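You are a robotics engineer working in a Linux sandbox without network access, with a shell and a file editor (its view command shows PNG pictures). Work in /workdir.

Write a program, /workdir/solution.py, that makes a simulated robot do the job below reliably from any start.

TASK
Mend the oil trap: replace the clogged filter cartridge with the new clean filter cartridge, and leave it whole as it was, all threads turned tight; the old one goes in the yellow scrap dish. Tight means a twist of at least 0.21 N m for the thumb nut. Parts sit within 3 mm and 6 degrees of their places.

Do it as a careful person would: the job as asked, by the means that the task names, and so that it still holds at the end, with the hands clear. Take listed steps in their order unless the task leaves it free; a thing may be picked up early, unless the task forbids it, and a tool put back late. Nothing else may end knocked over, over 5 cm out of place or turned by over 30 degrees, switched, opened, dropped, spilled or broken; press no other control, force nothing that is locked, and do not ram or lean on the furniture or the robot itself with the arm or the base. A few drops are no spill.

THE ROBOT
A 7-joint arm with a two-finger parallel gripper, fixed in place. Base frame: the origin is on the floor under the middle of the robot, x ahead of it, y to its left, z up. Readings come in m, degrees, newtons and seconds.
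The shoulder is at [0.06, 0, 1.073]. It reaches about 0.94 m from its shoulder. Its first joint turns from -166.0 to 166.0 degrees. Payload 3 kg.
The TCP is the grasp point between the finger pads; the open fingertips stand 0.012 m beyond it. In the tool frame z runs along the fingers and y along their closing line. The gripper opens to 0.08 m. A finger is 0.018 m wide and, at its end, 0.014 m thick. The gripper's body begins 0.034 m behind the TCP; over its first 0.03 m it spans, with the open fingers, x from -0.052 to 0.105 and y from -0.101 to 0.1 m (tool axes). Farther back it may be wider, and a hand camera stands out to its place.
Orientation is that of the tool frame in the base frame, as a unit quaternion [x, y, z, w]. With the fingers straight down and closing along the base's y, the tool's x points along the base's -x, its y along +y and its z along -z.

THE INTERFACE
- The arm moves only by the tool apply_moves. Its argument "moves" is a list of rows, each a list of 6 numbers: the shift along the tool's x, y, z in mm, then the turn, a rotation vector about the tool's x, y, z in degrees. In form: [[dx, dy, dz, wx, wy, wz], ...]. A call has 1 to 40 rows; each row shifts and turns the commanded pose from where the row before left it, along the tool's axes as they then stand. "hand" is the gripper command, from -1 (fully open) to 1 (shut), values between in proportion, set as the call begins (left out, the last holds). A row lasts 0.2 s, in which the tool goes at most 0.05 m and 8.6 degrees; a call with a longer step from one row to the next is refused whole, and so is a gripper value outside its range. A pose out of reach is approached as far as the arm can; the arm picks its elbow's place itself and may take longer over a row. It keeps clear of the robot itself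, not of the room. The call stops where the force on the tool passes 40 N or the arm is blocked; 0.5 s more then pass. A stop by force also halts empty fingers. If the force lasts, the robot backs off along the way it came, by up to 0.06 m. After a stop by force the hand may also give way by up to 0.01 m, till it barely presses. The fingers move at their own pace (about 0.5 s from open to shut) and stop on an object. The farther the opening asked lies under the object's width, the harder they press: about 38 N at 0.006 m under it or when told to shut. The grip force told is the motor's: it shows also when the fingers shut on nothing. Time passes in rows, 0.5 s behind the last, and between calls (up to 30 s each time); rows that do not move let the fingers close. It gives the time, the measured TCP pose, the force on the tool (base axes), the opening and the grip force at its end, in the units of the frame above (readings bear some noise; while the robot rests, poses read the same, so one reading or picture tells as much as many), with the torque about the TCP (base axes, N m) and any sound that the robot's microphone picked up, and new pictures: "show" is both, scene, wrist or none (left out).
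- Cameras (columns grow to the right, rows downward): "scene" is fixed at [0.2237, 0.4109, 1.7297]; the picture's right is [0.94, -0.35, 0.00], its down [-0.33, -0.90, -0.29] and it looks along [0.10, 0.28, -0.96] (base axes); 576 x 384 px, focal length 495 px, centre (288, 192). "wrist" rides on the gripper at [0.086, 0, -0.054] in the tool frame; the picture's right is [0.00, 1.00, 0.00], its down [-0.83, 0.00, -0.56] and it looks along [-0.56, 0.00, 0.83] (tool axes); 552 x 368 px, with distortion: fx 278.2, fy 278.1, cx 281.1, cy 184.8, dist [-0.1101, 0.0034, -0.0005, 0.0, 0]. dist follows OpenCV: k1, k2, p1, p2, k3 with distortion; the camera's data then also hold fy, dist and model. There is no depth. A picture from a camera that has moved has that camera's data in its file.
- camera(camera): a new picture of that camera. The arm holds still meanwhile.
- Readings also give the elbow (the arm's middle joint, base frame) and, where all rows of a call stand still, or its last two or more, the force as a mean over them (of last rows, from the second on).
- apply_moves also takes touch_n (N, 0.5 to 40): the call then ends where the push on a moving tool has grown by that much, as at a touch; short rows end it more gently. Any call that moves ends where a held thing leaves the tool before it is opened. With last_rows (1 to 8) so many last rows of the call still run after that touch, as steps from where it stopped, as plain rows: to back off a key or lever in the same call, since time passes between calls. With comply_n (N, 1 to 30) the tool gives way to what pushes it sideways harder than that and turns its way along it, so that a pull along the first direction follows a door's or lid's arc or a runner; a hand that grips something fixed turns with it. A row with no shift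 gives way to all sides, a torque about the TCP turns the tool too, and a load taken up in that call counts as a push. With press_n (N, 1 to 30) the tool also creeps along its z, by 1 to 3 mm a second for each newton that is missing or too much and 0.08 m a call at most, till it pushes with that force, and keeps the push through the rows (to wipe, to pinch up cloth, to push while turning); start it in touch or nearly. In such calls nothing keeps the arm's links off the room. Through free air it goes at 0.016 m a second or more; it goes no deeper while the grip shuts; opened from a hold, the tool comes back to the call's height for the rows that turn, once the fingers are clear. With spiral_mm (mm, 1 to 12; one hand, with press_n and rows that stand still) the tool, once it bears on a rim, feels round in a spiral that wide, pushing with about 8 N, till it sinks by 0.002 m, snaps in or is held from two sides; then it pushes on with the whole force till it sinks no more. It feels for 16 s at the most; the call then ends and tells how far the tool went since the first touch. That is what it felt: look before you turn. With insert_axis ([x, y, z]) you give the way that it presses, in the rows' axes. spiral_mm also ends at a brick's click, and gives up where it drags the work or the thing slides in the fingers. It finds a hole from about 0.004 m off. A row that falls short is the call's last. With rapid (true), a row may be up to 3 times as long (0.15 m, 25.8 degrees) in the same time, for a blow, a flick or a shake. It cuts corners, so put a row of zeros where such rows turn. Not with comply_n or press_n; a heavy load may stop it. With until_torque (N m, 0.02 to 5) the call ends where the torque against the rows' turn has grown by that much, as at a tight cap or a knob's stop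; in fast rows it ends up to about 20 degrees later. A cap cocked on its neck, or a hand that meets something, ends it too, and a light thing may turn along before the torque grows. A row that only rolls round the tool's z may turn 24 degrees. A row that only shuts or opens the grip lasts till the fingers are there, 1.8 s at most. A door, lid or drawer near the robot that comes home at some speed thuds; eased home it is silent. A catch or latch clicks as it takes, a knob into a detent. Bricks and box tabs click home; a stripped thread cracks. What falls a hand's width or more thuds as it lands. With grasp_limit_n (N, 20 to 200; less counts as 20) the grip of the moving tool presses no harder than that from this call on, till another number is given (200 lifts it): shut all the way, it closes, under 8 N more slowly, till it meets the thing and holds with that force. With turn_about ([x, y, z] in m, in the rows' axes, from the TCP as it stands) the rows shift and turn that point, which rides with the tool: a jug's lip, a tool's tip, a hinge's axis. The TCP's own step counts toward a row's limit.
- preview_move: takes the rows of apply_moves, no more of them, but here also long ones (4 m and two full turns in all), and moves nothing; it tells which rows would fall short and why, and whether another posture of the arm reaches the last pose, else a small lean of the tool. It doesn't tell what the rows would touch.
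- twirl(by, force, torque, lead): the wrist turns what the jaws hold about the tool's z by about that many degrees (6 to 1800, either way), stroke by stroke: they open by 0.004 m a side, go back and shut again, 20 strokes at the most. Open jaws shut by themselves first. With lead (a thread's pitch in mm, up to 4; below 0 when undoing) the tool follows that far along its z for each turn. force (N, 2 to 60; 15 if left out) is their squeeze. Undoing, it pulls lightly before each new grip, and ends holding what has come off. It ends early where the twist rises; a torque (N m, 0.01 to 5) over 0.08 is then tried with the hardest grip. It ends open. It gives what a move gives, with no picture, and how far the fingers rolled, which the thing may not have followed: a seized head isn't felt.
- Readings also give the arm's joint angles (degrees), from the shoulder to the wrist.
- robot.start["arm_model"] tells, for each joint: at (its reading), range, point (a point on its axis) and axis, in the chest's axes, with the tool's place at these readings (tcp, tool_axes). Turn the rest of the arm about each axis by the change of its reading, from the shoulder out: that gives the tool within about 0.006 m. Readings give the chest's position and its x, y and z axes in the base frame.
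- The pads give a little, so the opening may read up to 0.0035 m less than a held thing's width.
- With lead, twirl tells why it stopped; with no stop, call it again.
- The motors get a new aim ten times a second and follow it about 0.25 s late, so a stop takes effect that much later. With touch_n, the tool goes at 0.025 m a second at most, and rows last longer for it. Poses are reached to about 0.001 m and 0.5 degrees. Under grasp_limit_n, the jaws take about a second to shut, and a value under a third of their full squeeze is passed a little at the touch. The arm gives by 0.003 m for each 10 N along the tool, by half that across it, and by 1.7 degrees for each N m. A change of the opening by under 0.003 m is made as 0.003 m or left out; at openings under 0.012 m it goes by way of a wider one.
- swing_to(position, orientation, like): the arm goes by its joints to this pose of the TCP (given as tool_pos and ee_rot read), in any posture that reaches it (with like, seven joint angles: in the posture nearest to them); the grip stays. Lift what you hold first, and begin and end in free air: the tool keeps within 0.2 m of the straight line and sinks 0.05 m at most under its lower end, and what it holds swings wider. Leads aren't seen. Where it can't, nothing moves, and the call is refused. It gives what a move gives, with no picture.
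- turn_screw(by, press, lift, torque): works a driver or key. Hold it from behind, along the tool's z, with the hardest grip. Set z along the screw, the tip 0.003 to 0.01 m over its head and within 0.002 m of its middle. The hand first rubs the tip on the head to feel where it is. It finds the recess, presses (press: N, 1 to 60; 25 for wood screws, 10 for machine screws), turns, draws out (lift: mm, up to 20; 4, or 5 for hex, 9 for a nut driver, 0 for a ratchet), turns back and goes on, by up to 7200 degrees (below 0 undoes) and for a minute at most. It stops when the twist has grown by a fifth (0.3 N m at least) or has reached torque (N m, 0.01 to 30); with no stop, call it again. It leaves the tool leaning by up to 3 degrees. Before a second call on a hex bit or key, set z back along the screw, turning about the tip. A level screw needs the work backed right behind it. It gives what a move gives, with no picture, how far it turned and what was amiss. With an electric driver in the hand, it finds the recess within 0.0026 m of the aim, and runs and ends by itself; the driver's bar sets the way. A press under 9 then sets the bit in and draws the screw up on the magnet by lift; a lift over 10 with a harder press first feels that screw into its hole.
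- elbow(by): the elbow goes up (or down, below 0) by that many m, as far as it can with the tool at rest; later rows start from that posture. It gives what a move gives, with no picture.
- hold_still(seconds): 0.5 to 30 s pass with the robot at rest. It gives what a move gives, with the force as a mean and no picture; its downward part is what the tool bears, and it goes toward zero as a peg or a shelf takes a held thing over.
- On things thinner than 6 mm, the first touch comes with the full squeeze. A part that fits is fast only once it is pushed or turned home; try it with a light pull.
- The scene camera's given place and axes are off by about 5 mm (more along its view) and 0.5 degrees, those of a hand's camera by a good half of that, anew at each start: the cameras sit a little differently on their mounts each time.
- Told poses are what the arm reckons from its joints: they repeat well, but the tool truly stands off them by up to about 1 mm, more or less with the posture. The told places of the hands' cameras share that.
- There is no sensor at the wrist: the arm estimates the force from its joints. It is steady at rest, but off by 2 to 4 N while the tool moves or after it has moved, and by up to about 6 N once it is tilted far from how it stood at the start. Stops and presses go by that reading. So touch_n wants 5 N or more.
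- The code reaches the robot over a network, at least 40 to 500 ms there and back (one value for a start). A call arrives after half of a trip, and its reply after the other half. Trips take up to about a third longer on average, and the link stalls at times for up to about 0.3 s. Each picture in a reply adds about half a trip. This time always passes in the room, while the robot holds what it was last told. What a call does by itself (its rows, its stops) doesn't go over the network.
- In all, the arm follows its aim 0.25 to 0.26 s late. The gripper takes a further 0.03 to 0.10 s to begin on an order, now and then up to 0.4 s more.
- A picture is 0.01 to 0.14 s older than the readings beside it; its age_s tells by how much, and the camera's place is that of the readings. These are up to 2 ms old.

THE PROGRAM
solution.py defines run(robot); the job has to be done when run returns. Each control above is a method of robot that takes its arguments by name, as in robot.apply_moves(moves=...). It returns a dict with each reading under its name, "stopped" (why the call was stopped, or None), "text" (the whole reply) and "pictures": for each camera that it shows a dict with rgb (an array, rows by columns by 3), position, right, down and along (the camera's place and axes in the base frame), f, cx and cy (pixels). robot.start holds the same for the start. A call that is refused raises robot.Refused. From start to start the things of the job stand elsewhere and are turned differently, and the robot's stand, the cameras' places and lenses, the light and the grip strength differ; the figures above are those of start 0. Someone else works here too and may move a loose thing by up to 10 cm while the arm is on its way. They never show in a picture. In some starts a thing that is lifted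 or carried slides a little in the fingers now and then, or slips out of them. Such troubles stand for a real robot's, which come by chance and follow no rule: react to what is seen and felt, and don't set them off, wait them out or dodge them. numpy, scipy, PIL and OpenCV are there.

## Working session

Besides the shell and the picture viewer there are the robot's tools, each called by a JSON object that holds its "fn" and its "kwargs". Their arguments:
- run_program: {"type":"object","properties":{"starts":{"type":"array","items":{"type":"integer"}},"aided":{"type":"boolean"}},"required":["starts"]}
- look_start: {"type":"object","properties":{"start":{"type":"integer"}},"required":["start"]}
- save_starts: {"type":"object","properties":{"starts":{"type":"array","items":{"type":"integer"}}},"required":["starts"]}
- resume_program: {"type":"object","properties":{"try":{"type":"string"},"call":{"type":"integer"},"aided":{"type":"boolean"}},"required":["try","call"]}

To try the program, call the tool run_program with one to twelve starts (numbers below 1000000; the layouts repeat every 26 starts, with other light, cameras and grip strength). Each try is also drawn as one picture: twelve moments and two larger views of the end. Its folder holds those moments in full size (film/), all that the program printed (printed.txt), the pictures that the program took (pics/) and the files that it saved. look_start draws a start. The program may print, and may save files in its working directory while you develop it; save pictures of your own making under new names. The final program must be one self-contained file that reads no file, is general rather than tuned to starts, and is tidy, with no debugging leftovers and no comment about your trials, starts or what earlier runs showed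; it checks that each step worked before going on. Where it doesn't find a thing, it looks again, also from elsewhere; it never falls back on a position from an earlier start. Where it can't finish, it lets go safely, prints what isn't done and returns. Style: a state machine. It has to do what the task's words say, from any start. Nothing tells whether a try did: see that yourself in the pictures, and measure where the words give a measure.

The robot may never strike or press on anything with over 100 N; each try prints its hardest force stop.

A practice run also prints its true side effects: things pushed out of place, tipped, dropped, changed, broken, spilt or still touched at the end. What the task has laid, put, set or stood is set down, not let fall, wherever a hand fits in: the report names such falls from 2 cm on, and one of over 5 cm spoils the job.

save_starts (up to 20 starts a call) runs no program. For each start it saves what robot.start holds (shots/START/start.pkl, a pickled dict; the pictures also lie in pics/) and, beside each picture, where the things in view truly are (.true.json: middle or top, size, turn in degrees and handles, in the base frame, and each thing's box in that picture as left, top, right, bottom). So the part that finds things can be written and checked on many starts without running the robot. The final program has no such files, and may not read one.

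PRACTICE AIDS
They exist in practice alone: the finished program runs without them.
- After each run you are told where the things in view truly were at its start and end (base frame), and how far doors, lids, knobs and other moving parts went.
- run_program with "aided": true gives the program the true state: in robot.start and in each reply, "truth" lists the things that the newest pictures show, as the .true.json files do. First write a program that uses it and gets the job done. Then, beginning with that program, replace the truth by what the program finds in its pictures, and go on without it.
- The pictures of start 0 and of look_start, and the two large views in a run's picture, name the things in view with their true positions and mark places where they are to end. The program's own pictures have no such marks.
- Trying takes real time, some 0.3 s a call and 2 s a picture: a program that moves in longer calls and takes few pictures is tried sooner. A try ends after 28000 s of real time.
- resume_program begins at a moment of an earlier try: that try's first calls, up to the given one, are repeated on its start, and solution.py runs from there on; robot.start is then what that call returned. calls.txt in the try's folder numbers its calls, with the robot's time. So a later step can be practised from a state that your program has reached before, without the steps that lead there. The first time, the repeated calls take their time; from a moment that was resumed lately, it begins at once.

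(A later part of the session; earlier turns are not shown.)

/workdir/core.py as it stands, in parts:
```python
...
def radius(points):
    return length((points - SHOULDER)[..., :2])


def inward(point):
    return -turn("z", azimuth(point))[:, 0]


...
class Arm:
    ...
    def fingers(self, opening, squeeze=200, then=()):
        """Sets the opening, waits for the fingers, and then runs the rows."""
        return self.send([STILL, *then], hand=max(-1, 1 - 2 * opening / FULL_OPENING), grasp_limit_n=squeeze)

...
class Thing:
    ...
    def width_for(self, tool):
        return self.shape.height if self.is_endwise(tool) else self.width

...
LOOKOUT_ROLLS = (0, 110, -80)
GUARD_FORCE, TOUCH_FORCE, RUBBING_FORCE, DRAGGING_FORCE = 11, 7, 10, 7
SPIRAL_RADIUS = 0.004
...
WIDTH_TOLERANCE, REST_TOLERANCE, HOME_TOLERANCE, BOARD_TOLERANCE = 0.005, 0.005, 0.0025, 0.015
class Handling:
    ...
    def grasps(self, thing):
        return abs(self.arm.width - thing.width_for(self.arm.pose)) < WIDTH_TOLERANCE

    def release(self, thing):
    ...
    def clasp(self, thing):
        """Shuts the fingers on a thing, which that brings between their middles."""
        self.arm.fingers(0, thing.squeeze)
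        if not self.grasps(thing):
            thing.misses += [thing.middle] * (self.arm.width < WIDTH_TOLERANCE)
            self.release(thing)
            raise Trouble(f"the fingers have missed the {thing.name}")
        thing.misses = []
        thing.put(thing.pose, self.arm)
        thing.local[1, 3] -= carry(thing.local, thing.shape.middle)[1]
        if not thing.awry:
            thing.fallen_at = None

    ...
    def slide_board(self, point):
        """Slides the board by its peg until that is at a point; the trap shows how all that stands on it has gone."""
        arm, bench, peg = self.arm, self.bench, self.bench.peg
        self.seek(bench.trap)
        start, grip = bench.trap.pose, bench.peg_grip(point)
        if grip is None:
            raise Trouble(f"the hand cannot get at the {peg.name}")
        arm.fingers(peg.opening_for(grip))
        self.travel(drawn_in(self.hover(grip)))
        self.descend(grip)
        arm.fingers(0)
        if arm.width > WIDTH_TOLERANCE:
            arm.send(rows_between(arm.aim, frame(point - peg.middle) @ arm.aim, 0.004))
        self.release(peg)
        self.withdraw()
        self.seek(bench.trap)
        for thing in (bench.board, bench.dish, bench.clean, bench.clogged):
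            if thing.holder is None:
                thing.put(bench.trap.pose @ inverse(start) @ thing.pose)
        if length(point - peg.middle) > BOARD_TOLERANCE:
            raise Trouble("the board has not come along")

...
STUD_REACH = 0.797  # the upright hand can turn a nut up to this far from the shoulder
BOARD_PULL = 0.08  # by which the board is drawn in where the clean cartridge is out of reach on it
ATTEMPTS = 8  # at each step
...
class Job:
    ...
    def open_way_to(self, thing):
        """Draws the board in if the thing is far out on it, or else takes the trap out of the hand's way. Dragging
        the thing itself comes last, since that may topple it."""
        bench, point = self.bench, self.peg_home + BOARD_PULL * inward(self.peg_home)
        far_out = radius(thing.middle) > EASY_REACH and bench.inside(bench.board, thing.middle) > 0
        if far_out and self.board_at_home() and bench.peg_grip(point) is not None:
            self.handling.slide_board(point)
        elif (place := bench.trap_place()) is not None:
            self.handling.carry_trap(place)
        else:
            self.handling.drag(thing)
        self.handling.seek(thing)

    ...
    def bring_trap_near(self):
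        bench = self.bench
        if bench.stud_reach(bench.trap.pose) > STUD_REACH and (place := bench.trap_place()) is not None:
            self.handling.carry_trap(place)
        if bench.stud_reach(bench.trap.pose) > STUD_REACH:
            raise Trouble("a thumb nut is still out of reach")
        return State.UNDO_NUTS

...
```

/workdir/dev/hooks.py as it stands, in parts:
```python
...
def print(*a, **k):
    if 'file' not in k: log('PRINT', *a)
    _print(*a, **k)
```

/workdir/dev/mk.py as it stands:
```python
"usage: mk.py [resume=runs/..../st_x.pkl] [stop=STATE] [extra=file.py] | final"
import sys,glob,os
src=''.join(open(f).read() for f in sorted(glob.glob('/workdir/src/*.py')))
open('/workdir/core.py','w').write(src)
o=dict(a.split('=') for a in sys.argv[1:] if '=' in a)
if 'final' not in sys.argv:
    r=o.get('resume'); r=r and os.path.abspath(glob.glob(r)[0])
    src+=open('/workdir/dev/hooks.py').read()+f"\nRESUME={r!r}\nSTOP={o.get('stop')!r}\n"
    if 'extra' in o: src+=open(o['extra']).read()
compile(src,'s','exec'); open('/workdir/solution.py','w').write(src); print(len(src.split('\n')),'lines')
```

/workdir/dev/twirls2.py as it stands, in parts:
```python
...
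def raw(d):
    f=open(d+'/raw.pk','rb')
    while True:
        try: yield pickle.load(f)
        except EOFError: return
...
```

```bash
cd /workdir && cat > /tmp/q2.py <<'E'
import sys; sys.path.insert(0,"/workdir/dev"); from r import *
import collections
runs=[os.path.basename(os.path.dirname(f)) for f in sorted(glob.glob('/workdir/runs/0[6-9]*/raw.pk'))]
H=collections.Counter(); stops=[]
low=[]
for run in runs:
    try: R=raw(run)
    except Exception as e: continue
    hand=-1; gl=200
    for r in R:
        if r[1]=='apply_moves' and isinstance(r[3],dict):
            a=r[2]; o=r[3]
            if 'hand' in a: hand=a['hand']; gl=a.get('grasp_limit_n')
            if o.get('stopped') and 'hand' in a: stops.append((run,r[0],a['hand'],gl,len(a['moves']),o['width'],o['grip_force'],o['stopped'][:70]))
            if hand==1.0 and o['width']>0.005:
                H[(gl,int(o['grip_force']//2*2))]+=1
                if o['grip_force']<12: low.append((run,r[0],gl,o['width'],o['grip_force'],'hand' in a))
        elif r[1]=='twirl': hand=-1
print(len(runs)); print(sorted(H.items())); 
for s in stops: print(s)
print([l for l in low if l[0]!='095_start562'][:60])
E
python3 /tmp/q2.py
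```

```text
172
[((25, 0), 76), ((25, 18), 6), ((25, 20), 709), ((25, 22), 1441), ((25, 24), 884), ((25, 26), 164), ((200, 0), 2), ((200, 26), 19), ((200, 28), 1), ((200, 30), 11), ((200, 32), 540), ((200, 34), 1475), ((200, 36), 1249), ((200, 38), 1089), ((200, 40), 1573), ((200, 42), 1925), ((200, 44), 1357), ((200, 46), 604)]
('095_start562', 163, 1.0, 25, 1, 0.0377, 18.1, 'stopped in row 1: the force on the tool passed its limit at 40 N (the ')
[('061_start357', 182, 25, 0.0136, 0.0, False), ('063_start368', 19, 25, 0.0126, 0.0, False), ('068_start402', 222, 25, 0.0201, 0.0, False), ('068_start403', 216, 25, 0.0181, 0.0, False), ('068_start403', 315, 25, 0.0435, 0.0, False), ('069_start409', 121, 200, 0.0163, 0.1, False), ('070_start24', 175, 25, 0.0231, 0.1, False), ('070_start312', 206, 25, 0.0198, 0.0, False), ('070_start388', 198, 25, 0.0382, 0.0, False), ('070_start393', 168, 25, 0.0159, 0.1, False), ('073_start419', 213, 25, 0.0341, 0.0, False), ('074_start417', 221, 25, 0.0367, 0.1, False), ('074_start417', 319, 25, 0.0369, 0.0, False), ('074_start418', 227, 25, 0.0285, 0.4, False), ('074_start418', 286, 25, 0.0363, 0.1, False), ('077_start312', 23, 25, 0.0191, 0.1, False), ('084_start531', 21, 25, 0.0143, 0.1, False), ('084_start533', 194, 25, 0.0448, 0.0, False), ('084_start534', 205, 25, 0.0341, 0.0, False), ('086_start356', 163, 25, 0.0388, 0.0, False), ('086_start527', 199, 25, 0.0212, 0.0, False), ('089_start536', 107, 200, 0.0265, 0.1, False), ('089_start541', 182, 25, 0.0198, 0.1, False), ('095_start567', 158, 25, 0.0194, 0.1, False)]
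```

```bash
cd /workdir && grep -n "note(" src/*.py && cat > /tmp/e.py <<'E'
import sys; sys.path.insert(0,'dev'); from ed import *
sub('h_hand','''        return abs(self.arm.width - thing.width_for(self.arm.pose)) < WIDTH_TOLERANCE
''','''        return abs(self.arm.width - thing.width_for(self.arm.pose)) < WIDTH_TOLERANCE \\
            and self.arm.reading["grip_force"] > HOLDING_FORCE
''')
sub('h_hand','''GUARD_FORCE, TOUCH_FORCE, RUBBING_FORCE, DRAGGING_FORCE = 11, 7, 10, 7''','''GUARD_FORCE, TOUCH_FORCE, RUBBING_FORCE, DRAGGING_FORCE, HOLDING_FORCE = 11, 7, 10, 7, 5''')
sub('h_hand','''        self.arm.fingers(0, thing.squeeze)
        if not self.grasps(thing):
            thing.misses''','''        if not self.arm.fingers(0, thing.squeeze) or not self.grasps(thing):
            thing.misses''')
sub('h_hand','''        arm.fingers(0)
        if arm.width > WIDTH_TOLERANCE:''','''        if arm.fingers(0) and arm.width > WIDTH_TOLERANCE:''')
sub('j_job','''BOARD_PULL = 0.08  # by which the board is drawn in where the clean cartridge is out of reach on it''','''FETCH_REACH = 0.83  # the board is drawn in by as much as a cartridge on it stands beyond this
BOARD_PULLS = (0.08, 0.13)  # the shortest and the longest of such pulls''')
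sub('j_job','''        bench, point = self.bench, self.peg_home + BOARD_PULL * inward(self.peg_home)
''','''        bench = self.bench
        point = self.peg_home + np.clip(radius(thing.middle) - FETCH_REACH, *BOARD_PULLS) * inward(self.peg_home)
''')
E
python3 /tmp/e.py && ls runs/095_start568/st_* && python3 dev/mk.py resume=runs/095_start568/st_024_READY_CARTRIDGE.pkl; W=200 dev/lg 095_start568 0 60 | cut -c1-200
```

```text
src/e_arm.py:114:        self.note(robot.start)
src/e_arm.py:118:    def note(self, reading):
src/e_arm.py:128:            self.note(self.robot.apply_moves(moves=rows[first:first + 40], **options))
src/e_arm.py:166:            self.note(self.robot.swing_to(position=(SHOULDER + turn("z", way) @ (out, 0, up)).tolist(),
src/i_nuts.py:110:        self.arm.note(reply)
src/j_job.py:60:        self.arm.note(self.robot.hold_still(seconds=0.5))
runs/095_start568/st_000_SURVEY.pkl
runs/095_start568/st_002_CALIBRATE.pkl
runs/095_start568/st_012_READY_CARTRIDGE.pkl
runs/095_start568/st_023_RECOVER.pkl
runs/095_start568/st_024_READY_CARTRIDGE.pkl
runs/095_start568/st_041_RECOVER.pkl
runs/095_start568/st_042_READY_CARTRIDGE.pkl
runs/095_start568/st_044_RECOVER.pkl
runs/095_start568/st_045_READY_CARTRIDGE.pkl
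runs/095_start568/st_047_RECOVER.pkl
runs/095_start568/st_048_READY_CARTRIDGE.pkl
runs/095_start568/st_050_RECOVER.pkl
runs/095_start568/st_051_READY_CARTRIDGE.pkl
runs/095_start568/st_053_RECOVER.pkl
runs/095_start568/st_054_READY_CARTRIDGE.pkl
runs/095_start568/st_056_RECOVER.pkl
runs/095_start568/st_057_READY_CARTRIDGE.pkl
runs/095_start568/st_059_GIVE_UP.pkl
2541 lines
[0 0] ===== SURVEY
[2 1] spot oil trap 0.82 [0.94, 0.94, 0.94, 0.82] err [-11.3 3.3 -0.5] dyaw -0.5
[2 1] spot scrap dish 1.06 [1.06] err [-10.8 3. 0. ] tilt 0.0/None dyaw -0.4
[2 1] spot clean cartridge 1.21 [1.21] err [-12. 2.3 -0. ]
[2 1] ===== CALIBRATE
[7 17] spot oil trap 0.92 [0.22, 0.92] err [-1.5 -1.1 -7.5] dyaw -0.5
[10 24] spot oil trap 0.96 [0.96, 0.96] err [ 0.7 0.6 -6.7] dyaw -0.5
[12 29] spot oil trap 0.86 [0.86, 0.86] err [-1.6 1.7 -6.9] dyaw -0.5
[12 29] calibrate True [2.19, 3.6, -5.05, -0.19, -0.23, -0.08] err [-1. 0.4 -0.5] dyaw -0.5
[12 29] ===== READY_CARTRIDGE
[14 37] spot clean cartridge 1.24 [1.24] err [-0.3 0. -0. ]
[17 41] spot clean cartridge 1.46 [1.46] err [-0.5 0.4 -0. ]
[19 50] !! TRUE clean cartridge at rest [ 7.5 96.6 0. 0. ] [0.619, 0.776, 0.753] 0 -141.0
[23 55] spot clean cartridge 1.22 [0.0, 0.34, 0.32, 0.0, 0.28, 1.22] err [-0.5 -0.8 -0. ]
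[23 55] PRINT Trying to stand the clean cartridge within reach: the hand cannot get at the clean cartridge.
[23 55] ===== RECOVER
[24 58] ===== READY_CARTRIDGE
[26 61] spot clean cartridge 1.19 [1.19] err [-0.4 -0.7 -0. ]
[28 64] spot oil trap 0.88 [0.88] err [-1. -0. -0.5] dyaw -0.5
[28 64] seek oil trap err [-1. -0. -0.5] dyaw -0.5
[34 85] !! TRUE scrap dish at rest [-21.6 -25. -0. 0. ] None None -99.0
[34 85] !! TRUE oil trap at rest [-40. -36. 0.5 -0. ] [0.379, 0.605, 0.787] 0 -14.0
[34 85] !! TRUE clean cartridge at rest [-21.6 -66.3 0. 0. ] [0.597, 0.709, 0.753] 0 -149.0
[34 85] !! TRUE clogged cartridge at rest [-40. -36. -0. -0.] [0.379, 0.605, 0.78] 0 -14.0
[34 85] !! TRUE bowl at rest [-40. -36. -0. -0.] [0.379, 0.605, 0.788] 0 -14.0
[34 85] !! TRUE clamp bar at rest [-40. -36. -0. -0.] [0.379, 0.605, 0.827] 0 -14.0
[34 85] !! TRUE first nut at rest [-38.3 -28.3 -0.5 -0. ] [0.325, 0.618, 0.84] 0 -14.0
[34 85] !! TRUE second nut at rest [-40.8 -43.6 -0.5 -0. ] [0.434, 0.592, 0.84] 0 -14.0
[39 99] spot oil trap 0.90 [0.0, 0.14, 0.9] err [-0.5 -0.2 -0.5] dyaw -0.1
[39 99] seek oil trap err [-0.5 -0.2 -0.5] dyaw -0.1
[41 104] spot clean cartridge 1.26 [1.26] err [-1.3 0.4 -0. ]
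[41 104] seek clean cartridge err [-1.3 0.4 -0. ]
[41 104] PRINT Trying to stand the clean cartridge within reach: the hand cannot get at the clean cartridge.
[41 104] ===== RECOVER
[42 127] ===== READY_CARTRIDGE
[44 129] spot clean cartridge 1.20 [1.2] err [-0.7 -0.5 -0. ]
[44 129] PRINT Trying to stand the clean cartridge within reach: the hand cannot get at the clean cartridge.
[44 129] ===== RECOVER
[45 152] ===== READY_CARTRIDGE
[47 153] spot clean cartridge 1.22 [1.22] err [-1.2 -0.2 -0. ]
[47 153] PRINT Trying to stand the clean cartridge within reach: the hand cannot get at the clean cartridge.
[47 153] ===== RECOVER
[48 177] ===== READY_CARTRIDGE
[50 178] spot clean cartridge 1.21 [1.21] err [-1.1 -0.2 -0. ]
[50 178] PRINT Trying to stand the clean cartridge within reach: the hand cannot get at the clean cartridge.
[50 178] ===== RECOVER
[51 203] ===== READY_CARTRIDGE
[53 204] spot clean cartridge 1.21 [1.21] err [-1. -0.4 -0. ]
[53 204] PRINT Trying to stand the clean cartridge within reach: the hand cannot get at the clean cartridge.
[53 204] ===== RECOVER
[54 227] ===== READY_CARTRIDGE
[56 228] spot clean cartridge 1.22 [1.22] err [-0.8 0. -0. ]
[56 228] PRINT Trying to stand the clean cartridge within reach: the hand cannot get at the clean cartridge.
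[56 228] ===== RECOVER
[57 250] ===== READY_CARTRIDGE
[59 251] spot clean cartridge 1.21 [1.21] err [-0.7 -0.2 -0. ]
[59 251] PRINT Trying to stand the clean cartridge within reach: the hand cannot get at the clean cartridge.
[59 251] ===== GIVE_UP
```

{"fn": "resume_program", "kwargs": {"try": "095_start568", "call": 24, "aided": true}}

```text
start 568: the program ran to its end; ended at 1122 s after 462 calls; force stops 0; side effects: none; picture: runs/096_start568/film.png
truly, at the start (base frame, m): oil trap base middle [0.42, 0.641, 0.787], turned -5.0 degrees; clean filter cartridge middle [0.612, 0.679, 0.753], turned -132.0 degrees; trap bowl middle [0.42, 0.641, 0.788], turned -5.0 degrees; clamp bar middle [0.42, 0.641, 0.827], turned -5.0 degrees; thumb nut middle [0.364, 0.647, 0.84], turned -5.0 degrees; thumb nut middle [0.476, 0.636, 0.84], turned -5.0 degrees; clogged filter cartridge middle [0.42, 0.641, 0.78], turned -5.0 degrees; yellow scrap dish top [0.332, 0.759, 0.732], turned -90.0 degrees; parts board middle [0.434, 0.67, 0.727], turned 0.0 degrees
truly, at the end (base frame, m): oil trap base middle [0.414, 0.638, 0.787], turned -7.0 degrees; clean filter cartridge middle [0.414, 0.638, 0.78], turned -44.0 degrees; trap bowl middle [0.415, 0.638, 0.788], turned 82.0 degrees; clamp bar middle [0.414, 0.638, 0.827], turned -6.0 degrees; thumb nut middle [0.359, 0.644, 0.84], turned -159.0 degrees; thumb nut middle [0.47, 0.631, 0.84], turned -55.0 degrees; clogged filter cartridge middle [0.328, 0.758, 0.757], turned -5.0 degrees; yellow scrap dish top [0.327, 0.757, 0.732], turned -91.0 degrees; parts board middle [0.429, 0.667, 0.727], turned -1.0 degrees; scrap dish middle [0.327, 0.757, 0.74], turned -91.0 degrees
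Trying to take off the clamp bar: the arm did not get where it was sent (stopped in row 4: the held thing left the tool; the commanded pose is now the measured one).
Trying to put the clogged cartridge in the scrap dish: the arm did not get where it was sent (stopped in row 2: the held thing left the tool; the commanded pose is now the measured one).
The oil trap is mended, and the clogged cartridge is in the scrap dish.
calls 486 sim 1120s real 1179s cpu 45s
```

View /workdir/runs/096_start568/film.png

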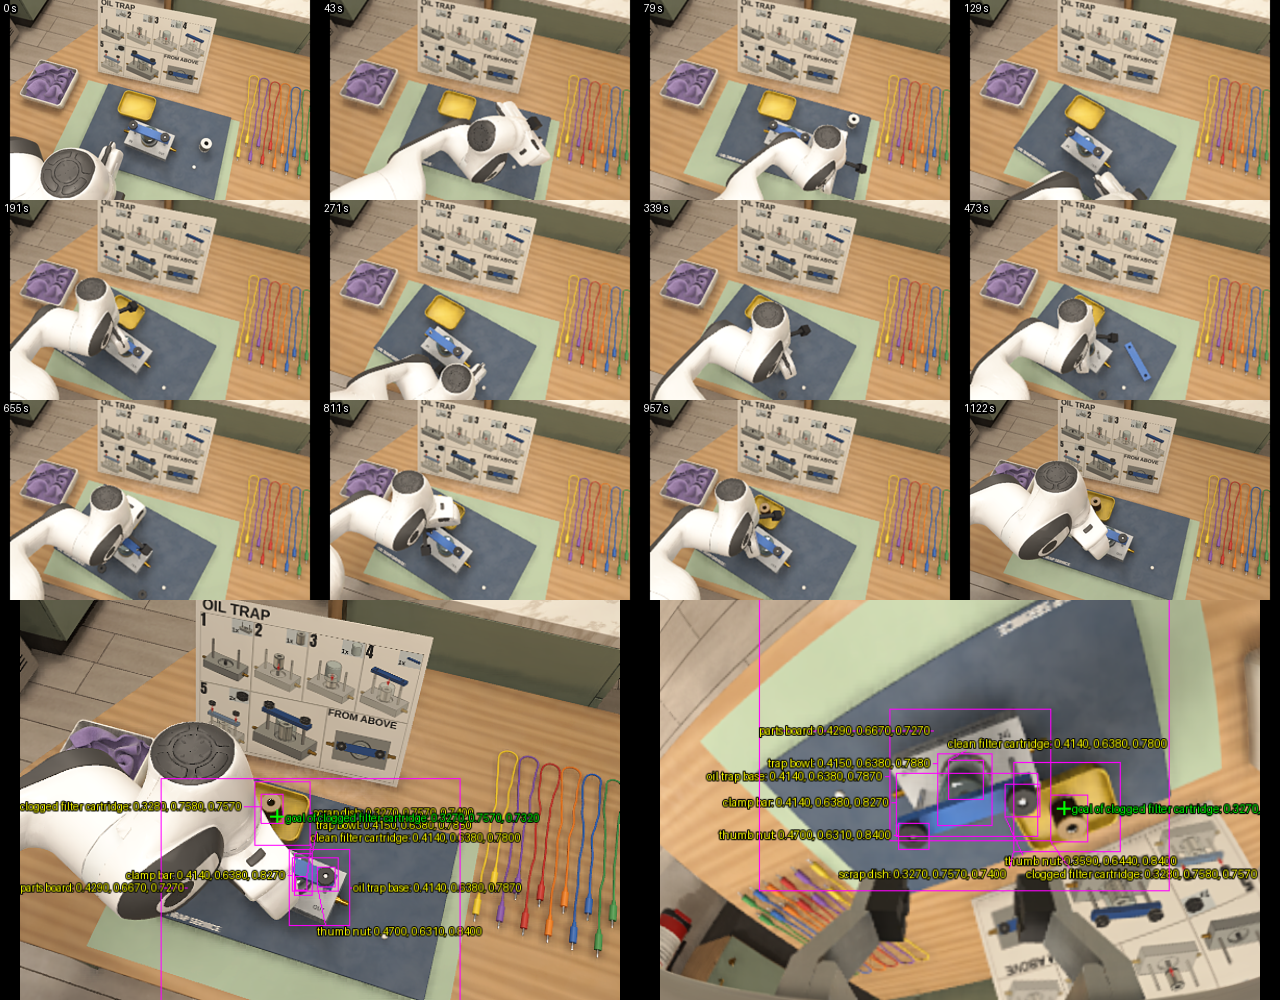

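```bash
cd /workdir && W=200 dev/lg 096_start568 24 75 all | grep -v "TRUE" | cut -c1-190; python3 dev/mk.py resume=runs/095_start562/st_156_FIT_CLEAN.pkl stop=FIT_BOWL
```

```text
[24 0] ===== READY_CARTRIDGE
[25 61] . apply 7 [ 83.9 42.7 -28.4 -3. 39.9 -7.7] {} -> [519.3 638.8 890.7] F [1.2, -0.5, -1.9] w 0.0521
[26 61] spot clean cartridge 1.24 [1.24] err [-0.1 0.1 -0. ]
[27 64] . apply 6 [ 142.4 80.1 -119.5 0.2 -0. -6.5] {} -> [ 375.8 562.2 1010.6] F [1.1, 0.3, -1.8] w 0.0521
[28 64] spot oil trap 0.86 [0.86] err [-1.2 0.2 -0.5] dyaw -0.6
[28 64] seek oil trap err [-1.2 0.2 -0.5] dyaw -0.6
[29 66] . apply 1 [0. 0. 0. 0. 0. 0.] {'hand': 0.05, gl: 200} -> [ 375.2 562.1 1010.2] F [1.4, 1.1, -2.5] w 0.038
[30 71] . apply 17 [ 43.3 -174.6 138.3 10.3 10.1 -118.1] {} -> [592.1 598.5 881.1] F [0.2, 0.4, -0.7] w 0.038
[31 72] . apply 1 [ 0.2 0.3 0. -0.1 0. 0.2] {} -> [592.4 598. 881.1] F [1.2, -0.9, -1.7] w 0.038
[32 79] . apply 29 [-24.1 -0.1 136.2 0.2 -0.1 -0.1] {'touch_n': 11} -> [591.6 597.5 741.8] F [1.0, -1.1, -1.0] w 0.038
[33 80] . apply 1 [0. 0. 0. 0. 0. 0.] {'hand': 1.0, gl: 200} -> [591.3 598.3 741.7] F [0.3, 2.2, -1.2] w 0.0116
[34 87] . apply 32 [-81.7 95.4 -14.5 0. 0. 0. ] {} -> [510. 502.8 742.2] F [11.1, 2.3, -0.6] w 0.0116
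[35 89] . apply 1 [0. 0. 0. 0. 0. 0.] {'hand': 0.05, gl: 200} -> [509.9 502.7 742.1] F [1.8, -0.2, -0.6] w 0.0383
[36 96] . apply 29 [ 25. -0.5 -137.2 0. 0. -0. ] {'touch_n': 22} -> [507.2 502.5 882.8] F [1.1, -1.4, -1.5] w 0.0383
[37 100] . apply 17 [ -90. 65. -139.1 -10.8 -10.1 117.8] {} -> [ 373.7 561.9 1010.6] F [0.5, -1.3, -2.3] w 0.0383
[38 101] . apply 1 [-1.3 -0.7 0.6 0.2 -0.4 0.2] {} -> [ 374.8 562.6 1010. ] F [1.4, -0.8, -1.0] w 0.0383
[39 101] spot oil trap 0.91 [0.0, 0.11, 0.91] err [-0.2 0. -0.5] dyaw -0.3
[39 101] seek oil trap err [-0.2 0. -0.5] dyaw -0.3
[40 107] . apply 5 [-110.4 -107.1 0. -0.1 -0. 8.6] {} -> [ 524.6 597.7 1010.9] F [-0.3, -0.8, -0.9] w 0.0383
[41 107] spot clean cartridge 1.23 [1.23] err [-0.7 -0.2 -0. ]
[41 107] seek clean cartridge err [-0.7 -0.2 -0. ]
[42 109] . apply 1 [0. 0. 0. 0. 0. 0.] {'hand': -0.3, gl: 200} -> [ 524.4 597.6 1010.5] F [-0.7, -2.0, -1.5] w 0.0525
[43 111] . apply 5 [-69.8 -9. 138.5 -2.5 -19.9 -14.7] {} -> [580. 668.5 882.8] F [0.9, -0.6, -1.3] w 0.0525
[44 111] spot clean cartridge 1.15 [1.15] err [-0.7 0. -0. ]
[45 113] . apply 1 [-0.2 0.4 0.1 0. 0.1 0. ] {} -> [579.3 669.8 882.8] F [0.7, -1.7, -0.3] w 0.0525
[46 118] . apply 24 [ 39.3 -0.2 106.7 0. 0.1 0. ] {'touch_n': 11} -> [579.1 669.6 770.3] F [0.9, -1.2, -0.7] w 0.0525
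[48 121] . apply 1 [0. 0. 0. 0. 0. 0.] {'hand': 1.0, gl: 25} -> [579.3 669.7 770.4] F [0.5, -0.2, 0.8] w 0.037
[48 121] clasp clean cartridge w 0.037 err [ 0.2 0.6 -0. ] tilt 0.0/1 tool-err [-0.6 -0. 0.2] local [14.8 0. 39.7]
[49 124] . apply 7 [ 70.4 25.2 -81.1 -0. 0. -0. ] {} -> [520.3 592.1 822.1] F [1.1, -0.8, -2.5] w 0.037
[50 129] . apply 10 [ 83. -98.3 -124.8 3.6 -0. 9.8] {} -> [552.1 440.9 910.4] F [2.3, -0.1, -1.1] w 0.037
[51 129] see_held clean cartridge None [1.09, 1.26, 1.26] err [-0. 0.6 0.1] tilt 1.0/1 tool-err [-0.5 0.3 0.1] local [14.7 0.1 39.7]
[52 131] . apply 1 [-0.1 -0.3 0. 0.4 0.8 -0.2] {} -> [552.2 440.6 910.5] F [1.4, -0.3, -2.4] w 0.037
[53 139] . apply 39 [ 49.7 1. 140.6 -0.1 -0.1 0.1] {'touch_n': 7} -> [554. 440. 770.5] F [1.3, -1.0, 0.1] w 0.037 ["stopped in row 37: the force on the tool changed by as much as was asked; 
[53 139] lower clean cartridge above 0.2 err [-0.2 -0.7 0.2] tilt 0.3/1 tool-err [ 0.6 -0.3 -0.4] local [14.7 0.1 39.7]
[54 141] . apply 1 [0. 0. 0. 0. 0. 0.] {'hand': -0.3, gl: 200} -> [554. 440.1 770.5] F [1.6, -0.5, -0.4] w 0.0518
[55 143] . apply 7 [ -37.1 -1.2 -106. -0. 0. 0. ] {} -> [554.1 439.3 882.8] F [0.5, 0.3, 0.0] w 0.0518
[56 143] spot clean cartridge 1.17 [1.17] err [-1. 0.3 -0. ]
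[56 143] let_go clean cartridge err [-1. 0.3 -0. ]
[56 143] ===== BRING_TRAP_NEAR
[56 143] ===== UNDO_NUTS
[57 145] . apply 1 [0. 0. 0. 0. 0. 0.] {'hand': -0.05, gl: 200} -> [554.1 439.3 882.7] F [0.6, 0.2, -0.1] w 0.0419
[58 151] . apply 25 [-191.4 19.2 34. -30.1 18.3 -173.1] {} -> [300.8 603. 879.4] F [0.5, -0.7, -2.5] w 0.0419
[59 151] spot oil trap 0.92 [0.92] err [-0.2 -0.4 -0.5] dyaw -0.2
[60 153] . apply 1 [-0.2 0.2 -0. -0.1 -0.1 0.1] {} -> [300.4 603.1 879.9] F [1.1, 0.3, -2.1] w 0.0419
[61 156] . apply 8 [ 0.1 0.2 32.3 0.1 0.1 0.1] {'touch_n': 11} -> [300.8 602.8 848.2] F [0.2, 0.6, -0.6] w 0.0419
[62 157] . apply 2 [0. 0. 0. 0. 0. 0.1] {'hand': 0.0, gl: 200} -> [300.7 602.8 848.2] F [-0.6, -0.1, 0.5] w 0.0389
[64 161] . apply 12 [ 0. 0. 0. 0. 0. 240.1] {'hand': 0.0, gl: 200} -> [300.8 603.1 847.4] F [0.9, -1.7, -2.4] w 0.0389
[66 163] . apply 1 [-0.2 0.2 0.5 -0.1 0.1 0. ] {} -> [300.9 603. 847.3] F [0.7, -0.6, -2.1] w 0.0389
[66 163] gauge first nut height 0.00 err [0. 0.1 0.3] yaw -19.0
[67 167] . apply 11 [ 0. 0. -0.8 0. 0. -240. ] {'hand': 1.0, gl: 200} -> [301.2 603.2 848.1] F [2.3, -0.1, -1.2] w 0.0264
[68 170] . apply 11 [ 0. 0. 0. 0. 0. 239.7] {'hand': 0.0, gl: 200} -> [300.5 603.4 848. ] F [1.5, -1.1, -0.9] w 0.0403
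[69 174] . apply 11 [ 0. 0. -0.8 0. 0. -240. ] {'hand': 1.0, gl: 200} -> [301.3 603.2 849.7] F [1.3, -0.2, -2.4] w 0.0277
[70 177] . apply 12 [ 0. 0. 0. 0. 0. 240.3] {'hand': 0.0, gl: 200} -> [301.1 603.2 849.3] F [0.3, 0.0, -1.4] w 0.0396
[71 180] . apply 11 [ 0. 0. -0.8 0. 0. -240. ] {'hand': 1.0, gl: 200} -> [301.2 603.1 849.9] F [0.6, -0.3, -0.8] w 0.0281
[72 182] . apply 2 [ 0. 0. 0. 0. 0. -0.3] {'hand': 0.0, gl: 200} -> [301.3 603.2 850. ] F [1.2, -0.4, -2.1] w 0.0399
[74 186] . apply 12 [ 0. 0. 0. 0. 0. 240.2] {'hand': 0.0, gl: 200} -> [300.9 603. 850. ] F [0.6, 0.6, -1.9] w 0.0399
2541 lines
```

{"fn": "resume_program", "kwargs": {"try": "095_start562", "call": 156, "aided": true}}

```text
start 562: the program ran to its end; ended at 336 s after 18 calls; force stops 0; side effects: none; picture: runs/097_start562/film.png
truly, at the start (base frame, m): oil trap base middle [0.271, 0.58, 0.787], turned 6.0 degrees; clean filter cartridge middle [0.487, 0.657, 0.753], turned -83.0 degrees; trap bowl middle [0.271, 0.58, 0.788], turned 6.0 degrees; clamp bar middle [0.271, 0.58, 0.827], turned 6.0 degrees; thumb nut middle [0.216, 0.574, 0.84], turned 6.0 degrees; thumb nut middle [0.327, 0.586, 0.84], turned 6.0 degrees; clogged filter cartridge middle [0.271, 0.58, 0.78], turned 6.0 degrees; yellow scrap dish top [0.129, 0.736, 0.732], turned -1.0 degrees
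truly, at the end (base frame, m): oil trap base middle [0.272, 0.58, 0.787], turned 6.0 degrees; clean filter cartridge middle [0.272, 0.58, 0.78], turned -140.0 degrees; trap bowl middle [0.257, 0.701, 0.761], turned 10.0 degrees; clamp bar middle [0.387, 0.682, 0.734], turned -60.0 degrees; thumb nut middle [0.417, 0.532, 0.735], turned -111.0 degrees; thumb nut middle [0.527, 0.522, 0.735], turned -5.0 degrees; clogged filter cartridge middle [0.128, 0.734, 0.757], turned 0.0 degrees; yellow scrap dish top [0.129, 0.736, 0.732], turned -1.0 degrees; parts board middle [0.318, 0.652, 0.727], turned -1.0 degrees; scrap dish middle [0.129, 0.736, 0.74], turned -1.0 degrees; oil trap leaflet middle [0.213, 0.985, 0.853], turned 1.0 degrees; yellow toner plug middle [0.634, 0.692, 0.726], turned -180.0 degrees; purple toner plug middle [0.677, 0.692, 0.726], turned -180.0 degrees; yellow toner plug middle [0.655, 0.752, 0.726], turned -180.0 degrees
calls 174 sim 335s real 33s cpu 2s
```

```bash
cd /workdir && python3 dev/mk.py resume=runs/095_start562/st_177_RECOVER.pkl stop=FIT_BOWL
```

```text
2541 lines
```

{"fn": "resume_program", "kwargs": {"try": "095_start562", "call": 177, "aided": true}}

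```text
start 562: the program ran to its end; ended at 581 s after 75 calls; force stops 1, the hardest at 40 N; side effects: none; picture: runs/098_start562/film.png
truly, at the start (base frame, m): oil trap base middle [0.271, 0.58, 0.787], turned 6.0 degrees; clean filter cartridge middle [0.487, 0.657, 0.753], turned -83.0 degrees; trap bowl middle [0.271, 0.58, 0.788], turned 6.0 degrees; clamp bar middle [0.271, 0.58, 0.827], turned 6.0 degrees; thumb nut middle [0.216, 0.574, 0.84], turned 6.0 degrees; thumb nut middle [0.327, 0.586, 0.84], turned 6.0 degrees; clogged filter cartridge middle [0.271, 0.58, 0.78], turned 6.0 degrees; yellow scrap dish top [0.129, 0.736, 0.732], turned -1.0 degrees
truly, at the end (base frame, m): oil trap base middle [0.272, 0.58, 0.787], turned 6.0 degrees; clean filter cartridge middle [0.272, 0.58, 0.78], turned -146.0 degrees; trap bowl middle [0.257, 0.701, 0.761], turned 10.0 degrees; clamp bar middle [0.387, 0.682, 0.734], turned -60.0 degrees; thumb nut middle [0.417, 0.532, 0.735], turned -111.0 degrees; thumb nut middle [0.527, 0.522, 0.735], turned -5.0 degrees; clogged filter cartridge middle [0.128, 0.734, 0.757], turned 0.0 degrees; yellow scrap dish top [0.129, 0.736, 0.732], turned -1.0 degrees; parts board middle [0.318, 0.652, 0.727], turned -1.0 degrees; scrap dish middle [0.129, 0.736, 0.74], turned -1.0 degrees; oil trap leaflet middle [0.213, 0.985, 0.853], turned 1.0 degrees; yellow toner plug middle [0.634, 0.692, 0.726], turned -180.0 degrees; purple toner plug middle [0.677, 0.692, 0.726], turned -180.0 degrees; yellow toner plug middle [0.655, 0.752, 0.726], turned -180.0 degrees
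calls 252 sim 581s real 221s cpu 94s
```

```bash
cd /workdir
rm -rf /tmp/src_099; cp -r src /tmp/src_099; python3 dev/mk.py final && awk 'length>120' solution.py | wc -l; grep -n -i -E "truth|pickle|debug|open\(|Dev\b" solution.py; python3 -c "import ast;ast.parse(open('/workdir/solution.py').read())"; head -40 solution.py; cp solution.py /tmp/solution_099.py
```

```text
2416 lines
0
"""Mends the oil trap: opens it, puts the clogged cartridge in the scrap dish, fits the clean one and closes it again.

The state machine is the class Job at the end. It works through Handling and Threads, which move the Arm, look with
the Eyes and keep what they know of the things in the Bench.
"""

from contextlib import contextmanager, suppress
from copy import copy
from enum import Enum
from functools import cache, cached_property
from itertools import islice, product

import cv2
import numpy as np
from scipy.spatial.transform import Rotation


# ------------------------------------------------------------------ geometry

UP = np.array([0.0, 0.0, 1.0])


def turn(axis, degrees):
    return Rotation.from_euler(axis, degrees, degrees=True).as_matrix()


def tilted(degrees):
    """Axes whose z leans toward the base's x by an angle, while their own x stays level."""
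    return turn("zy", (90, degrees))


def frame(position=(0, 0, 0), axes=np.eye(3)):
    pose = np.eye(4)
    pose[:3, :3], pose[:3, 3] = axes, position
    return pose


def upright(x, y, z, yaw=0.0):
    return frame((x, y, z), turn("z", yaw))
```

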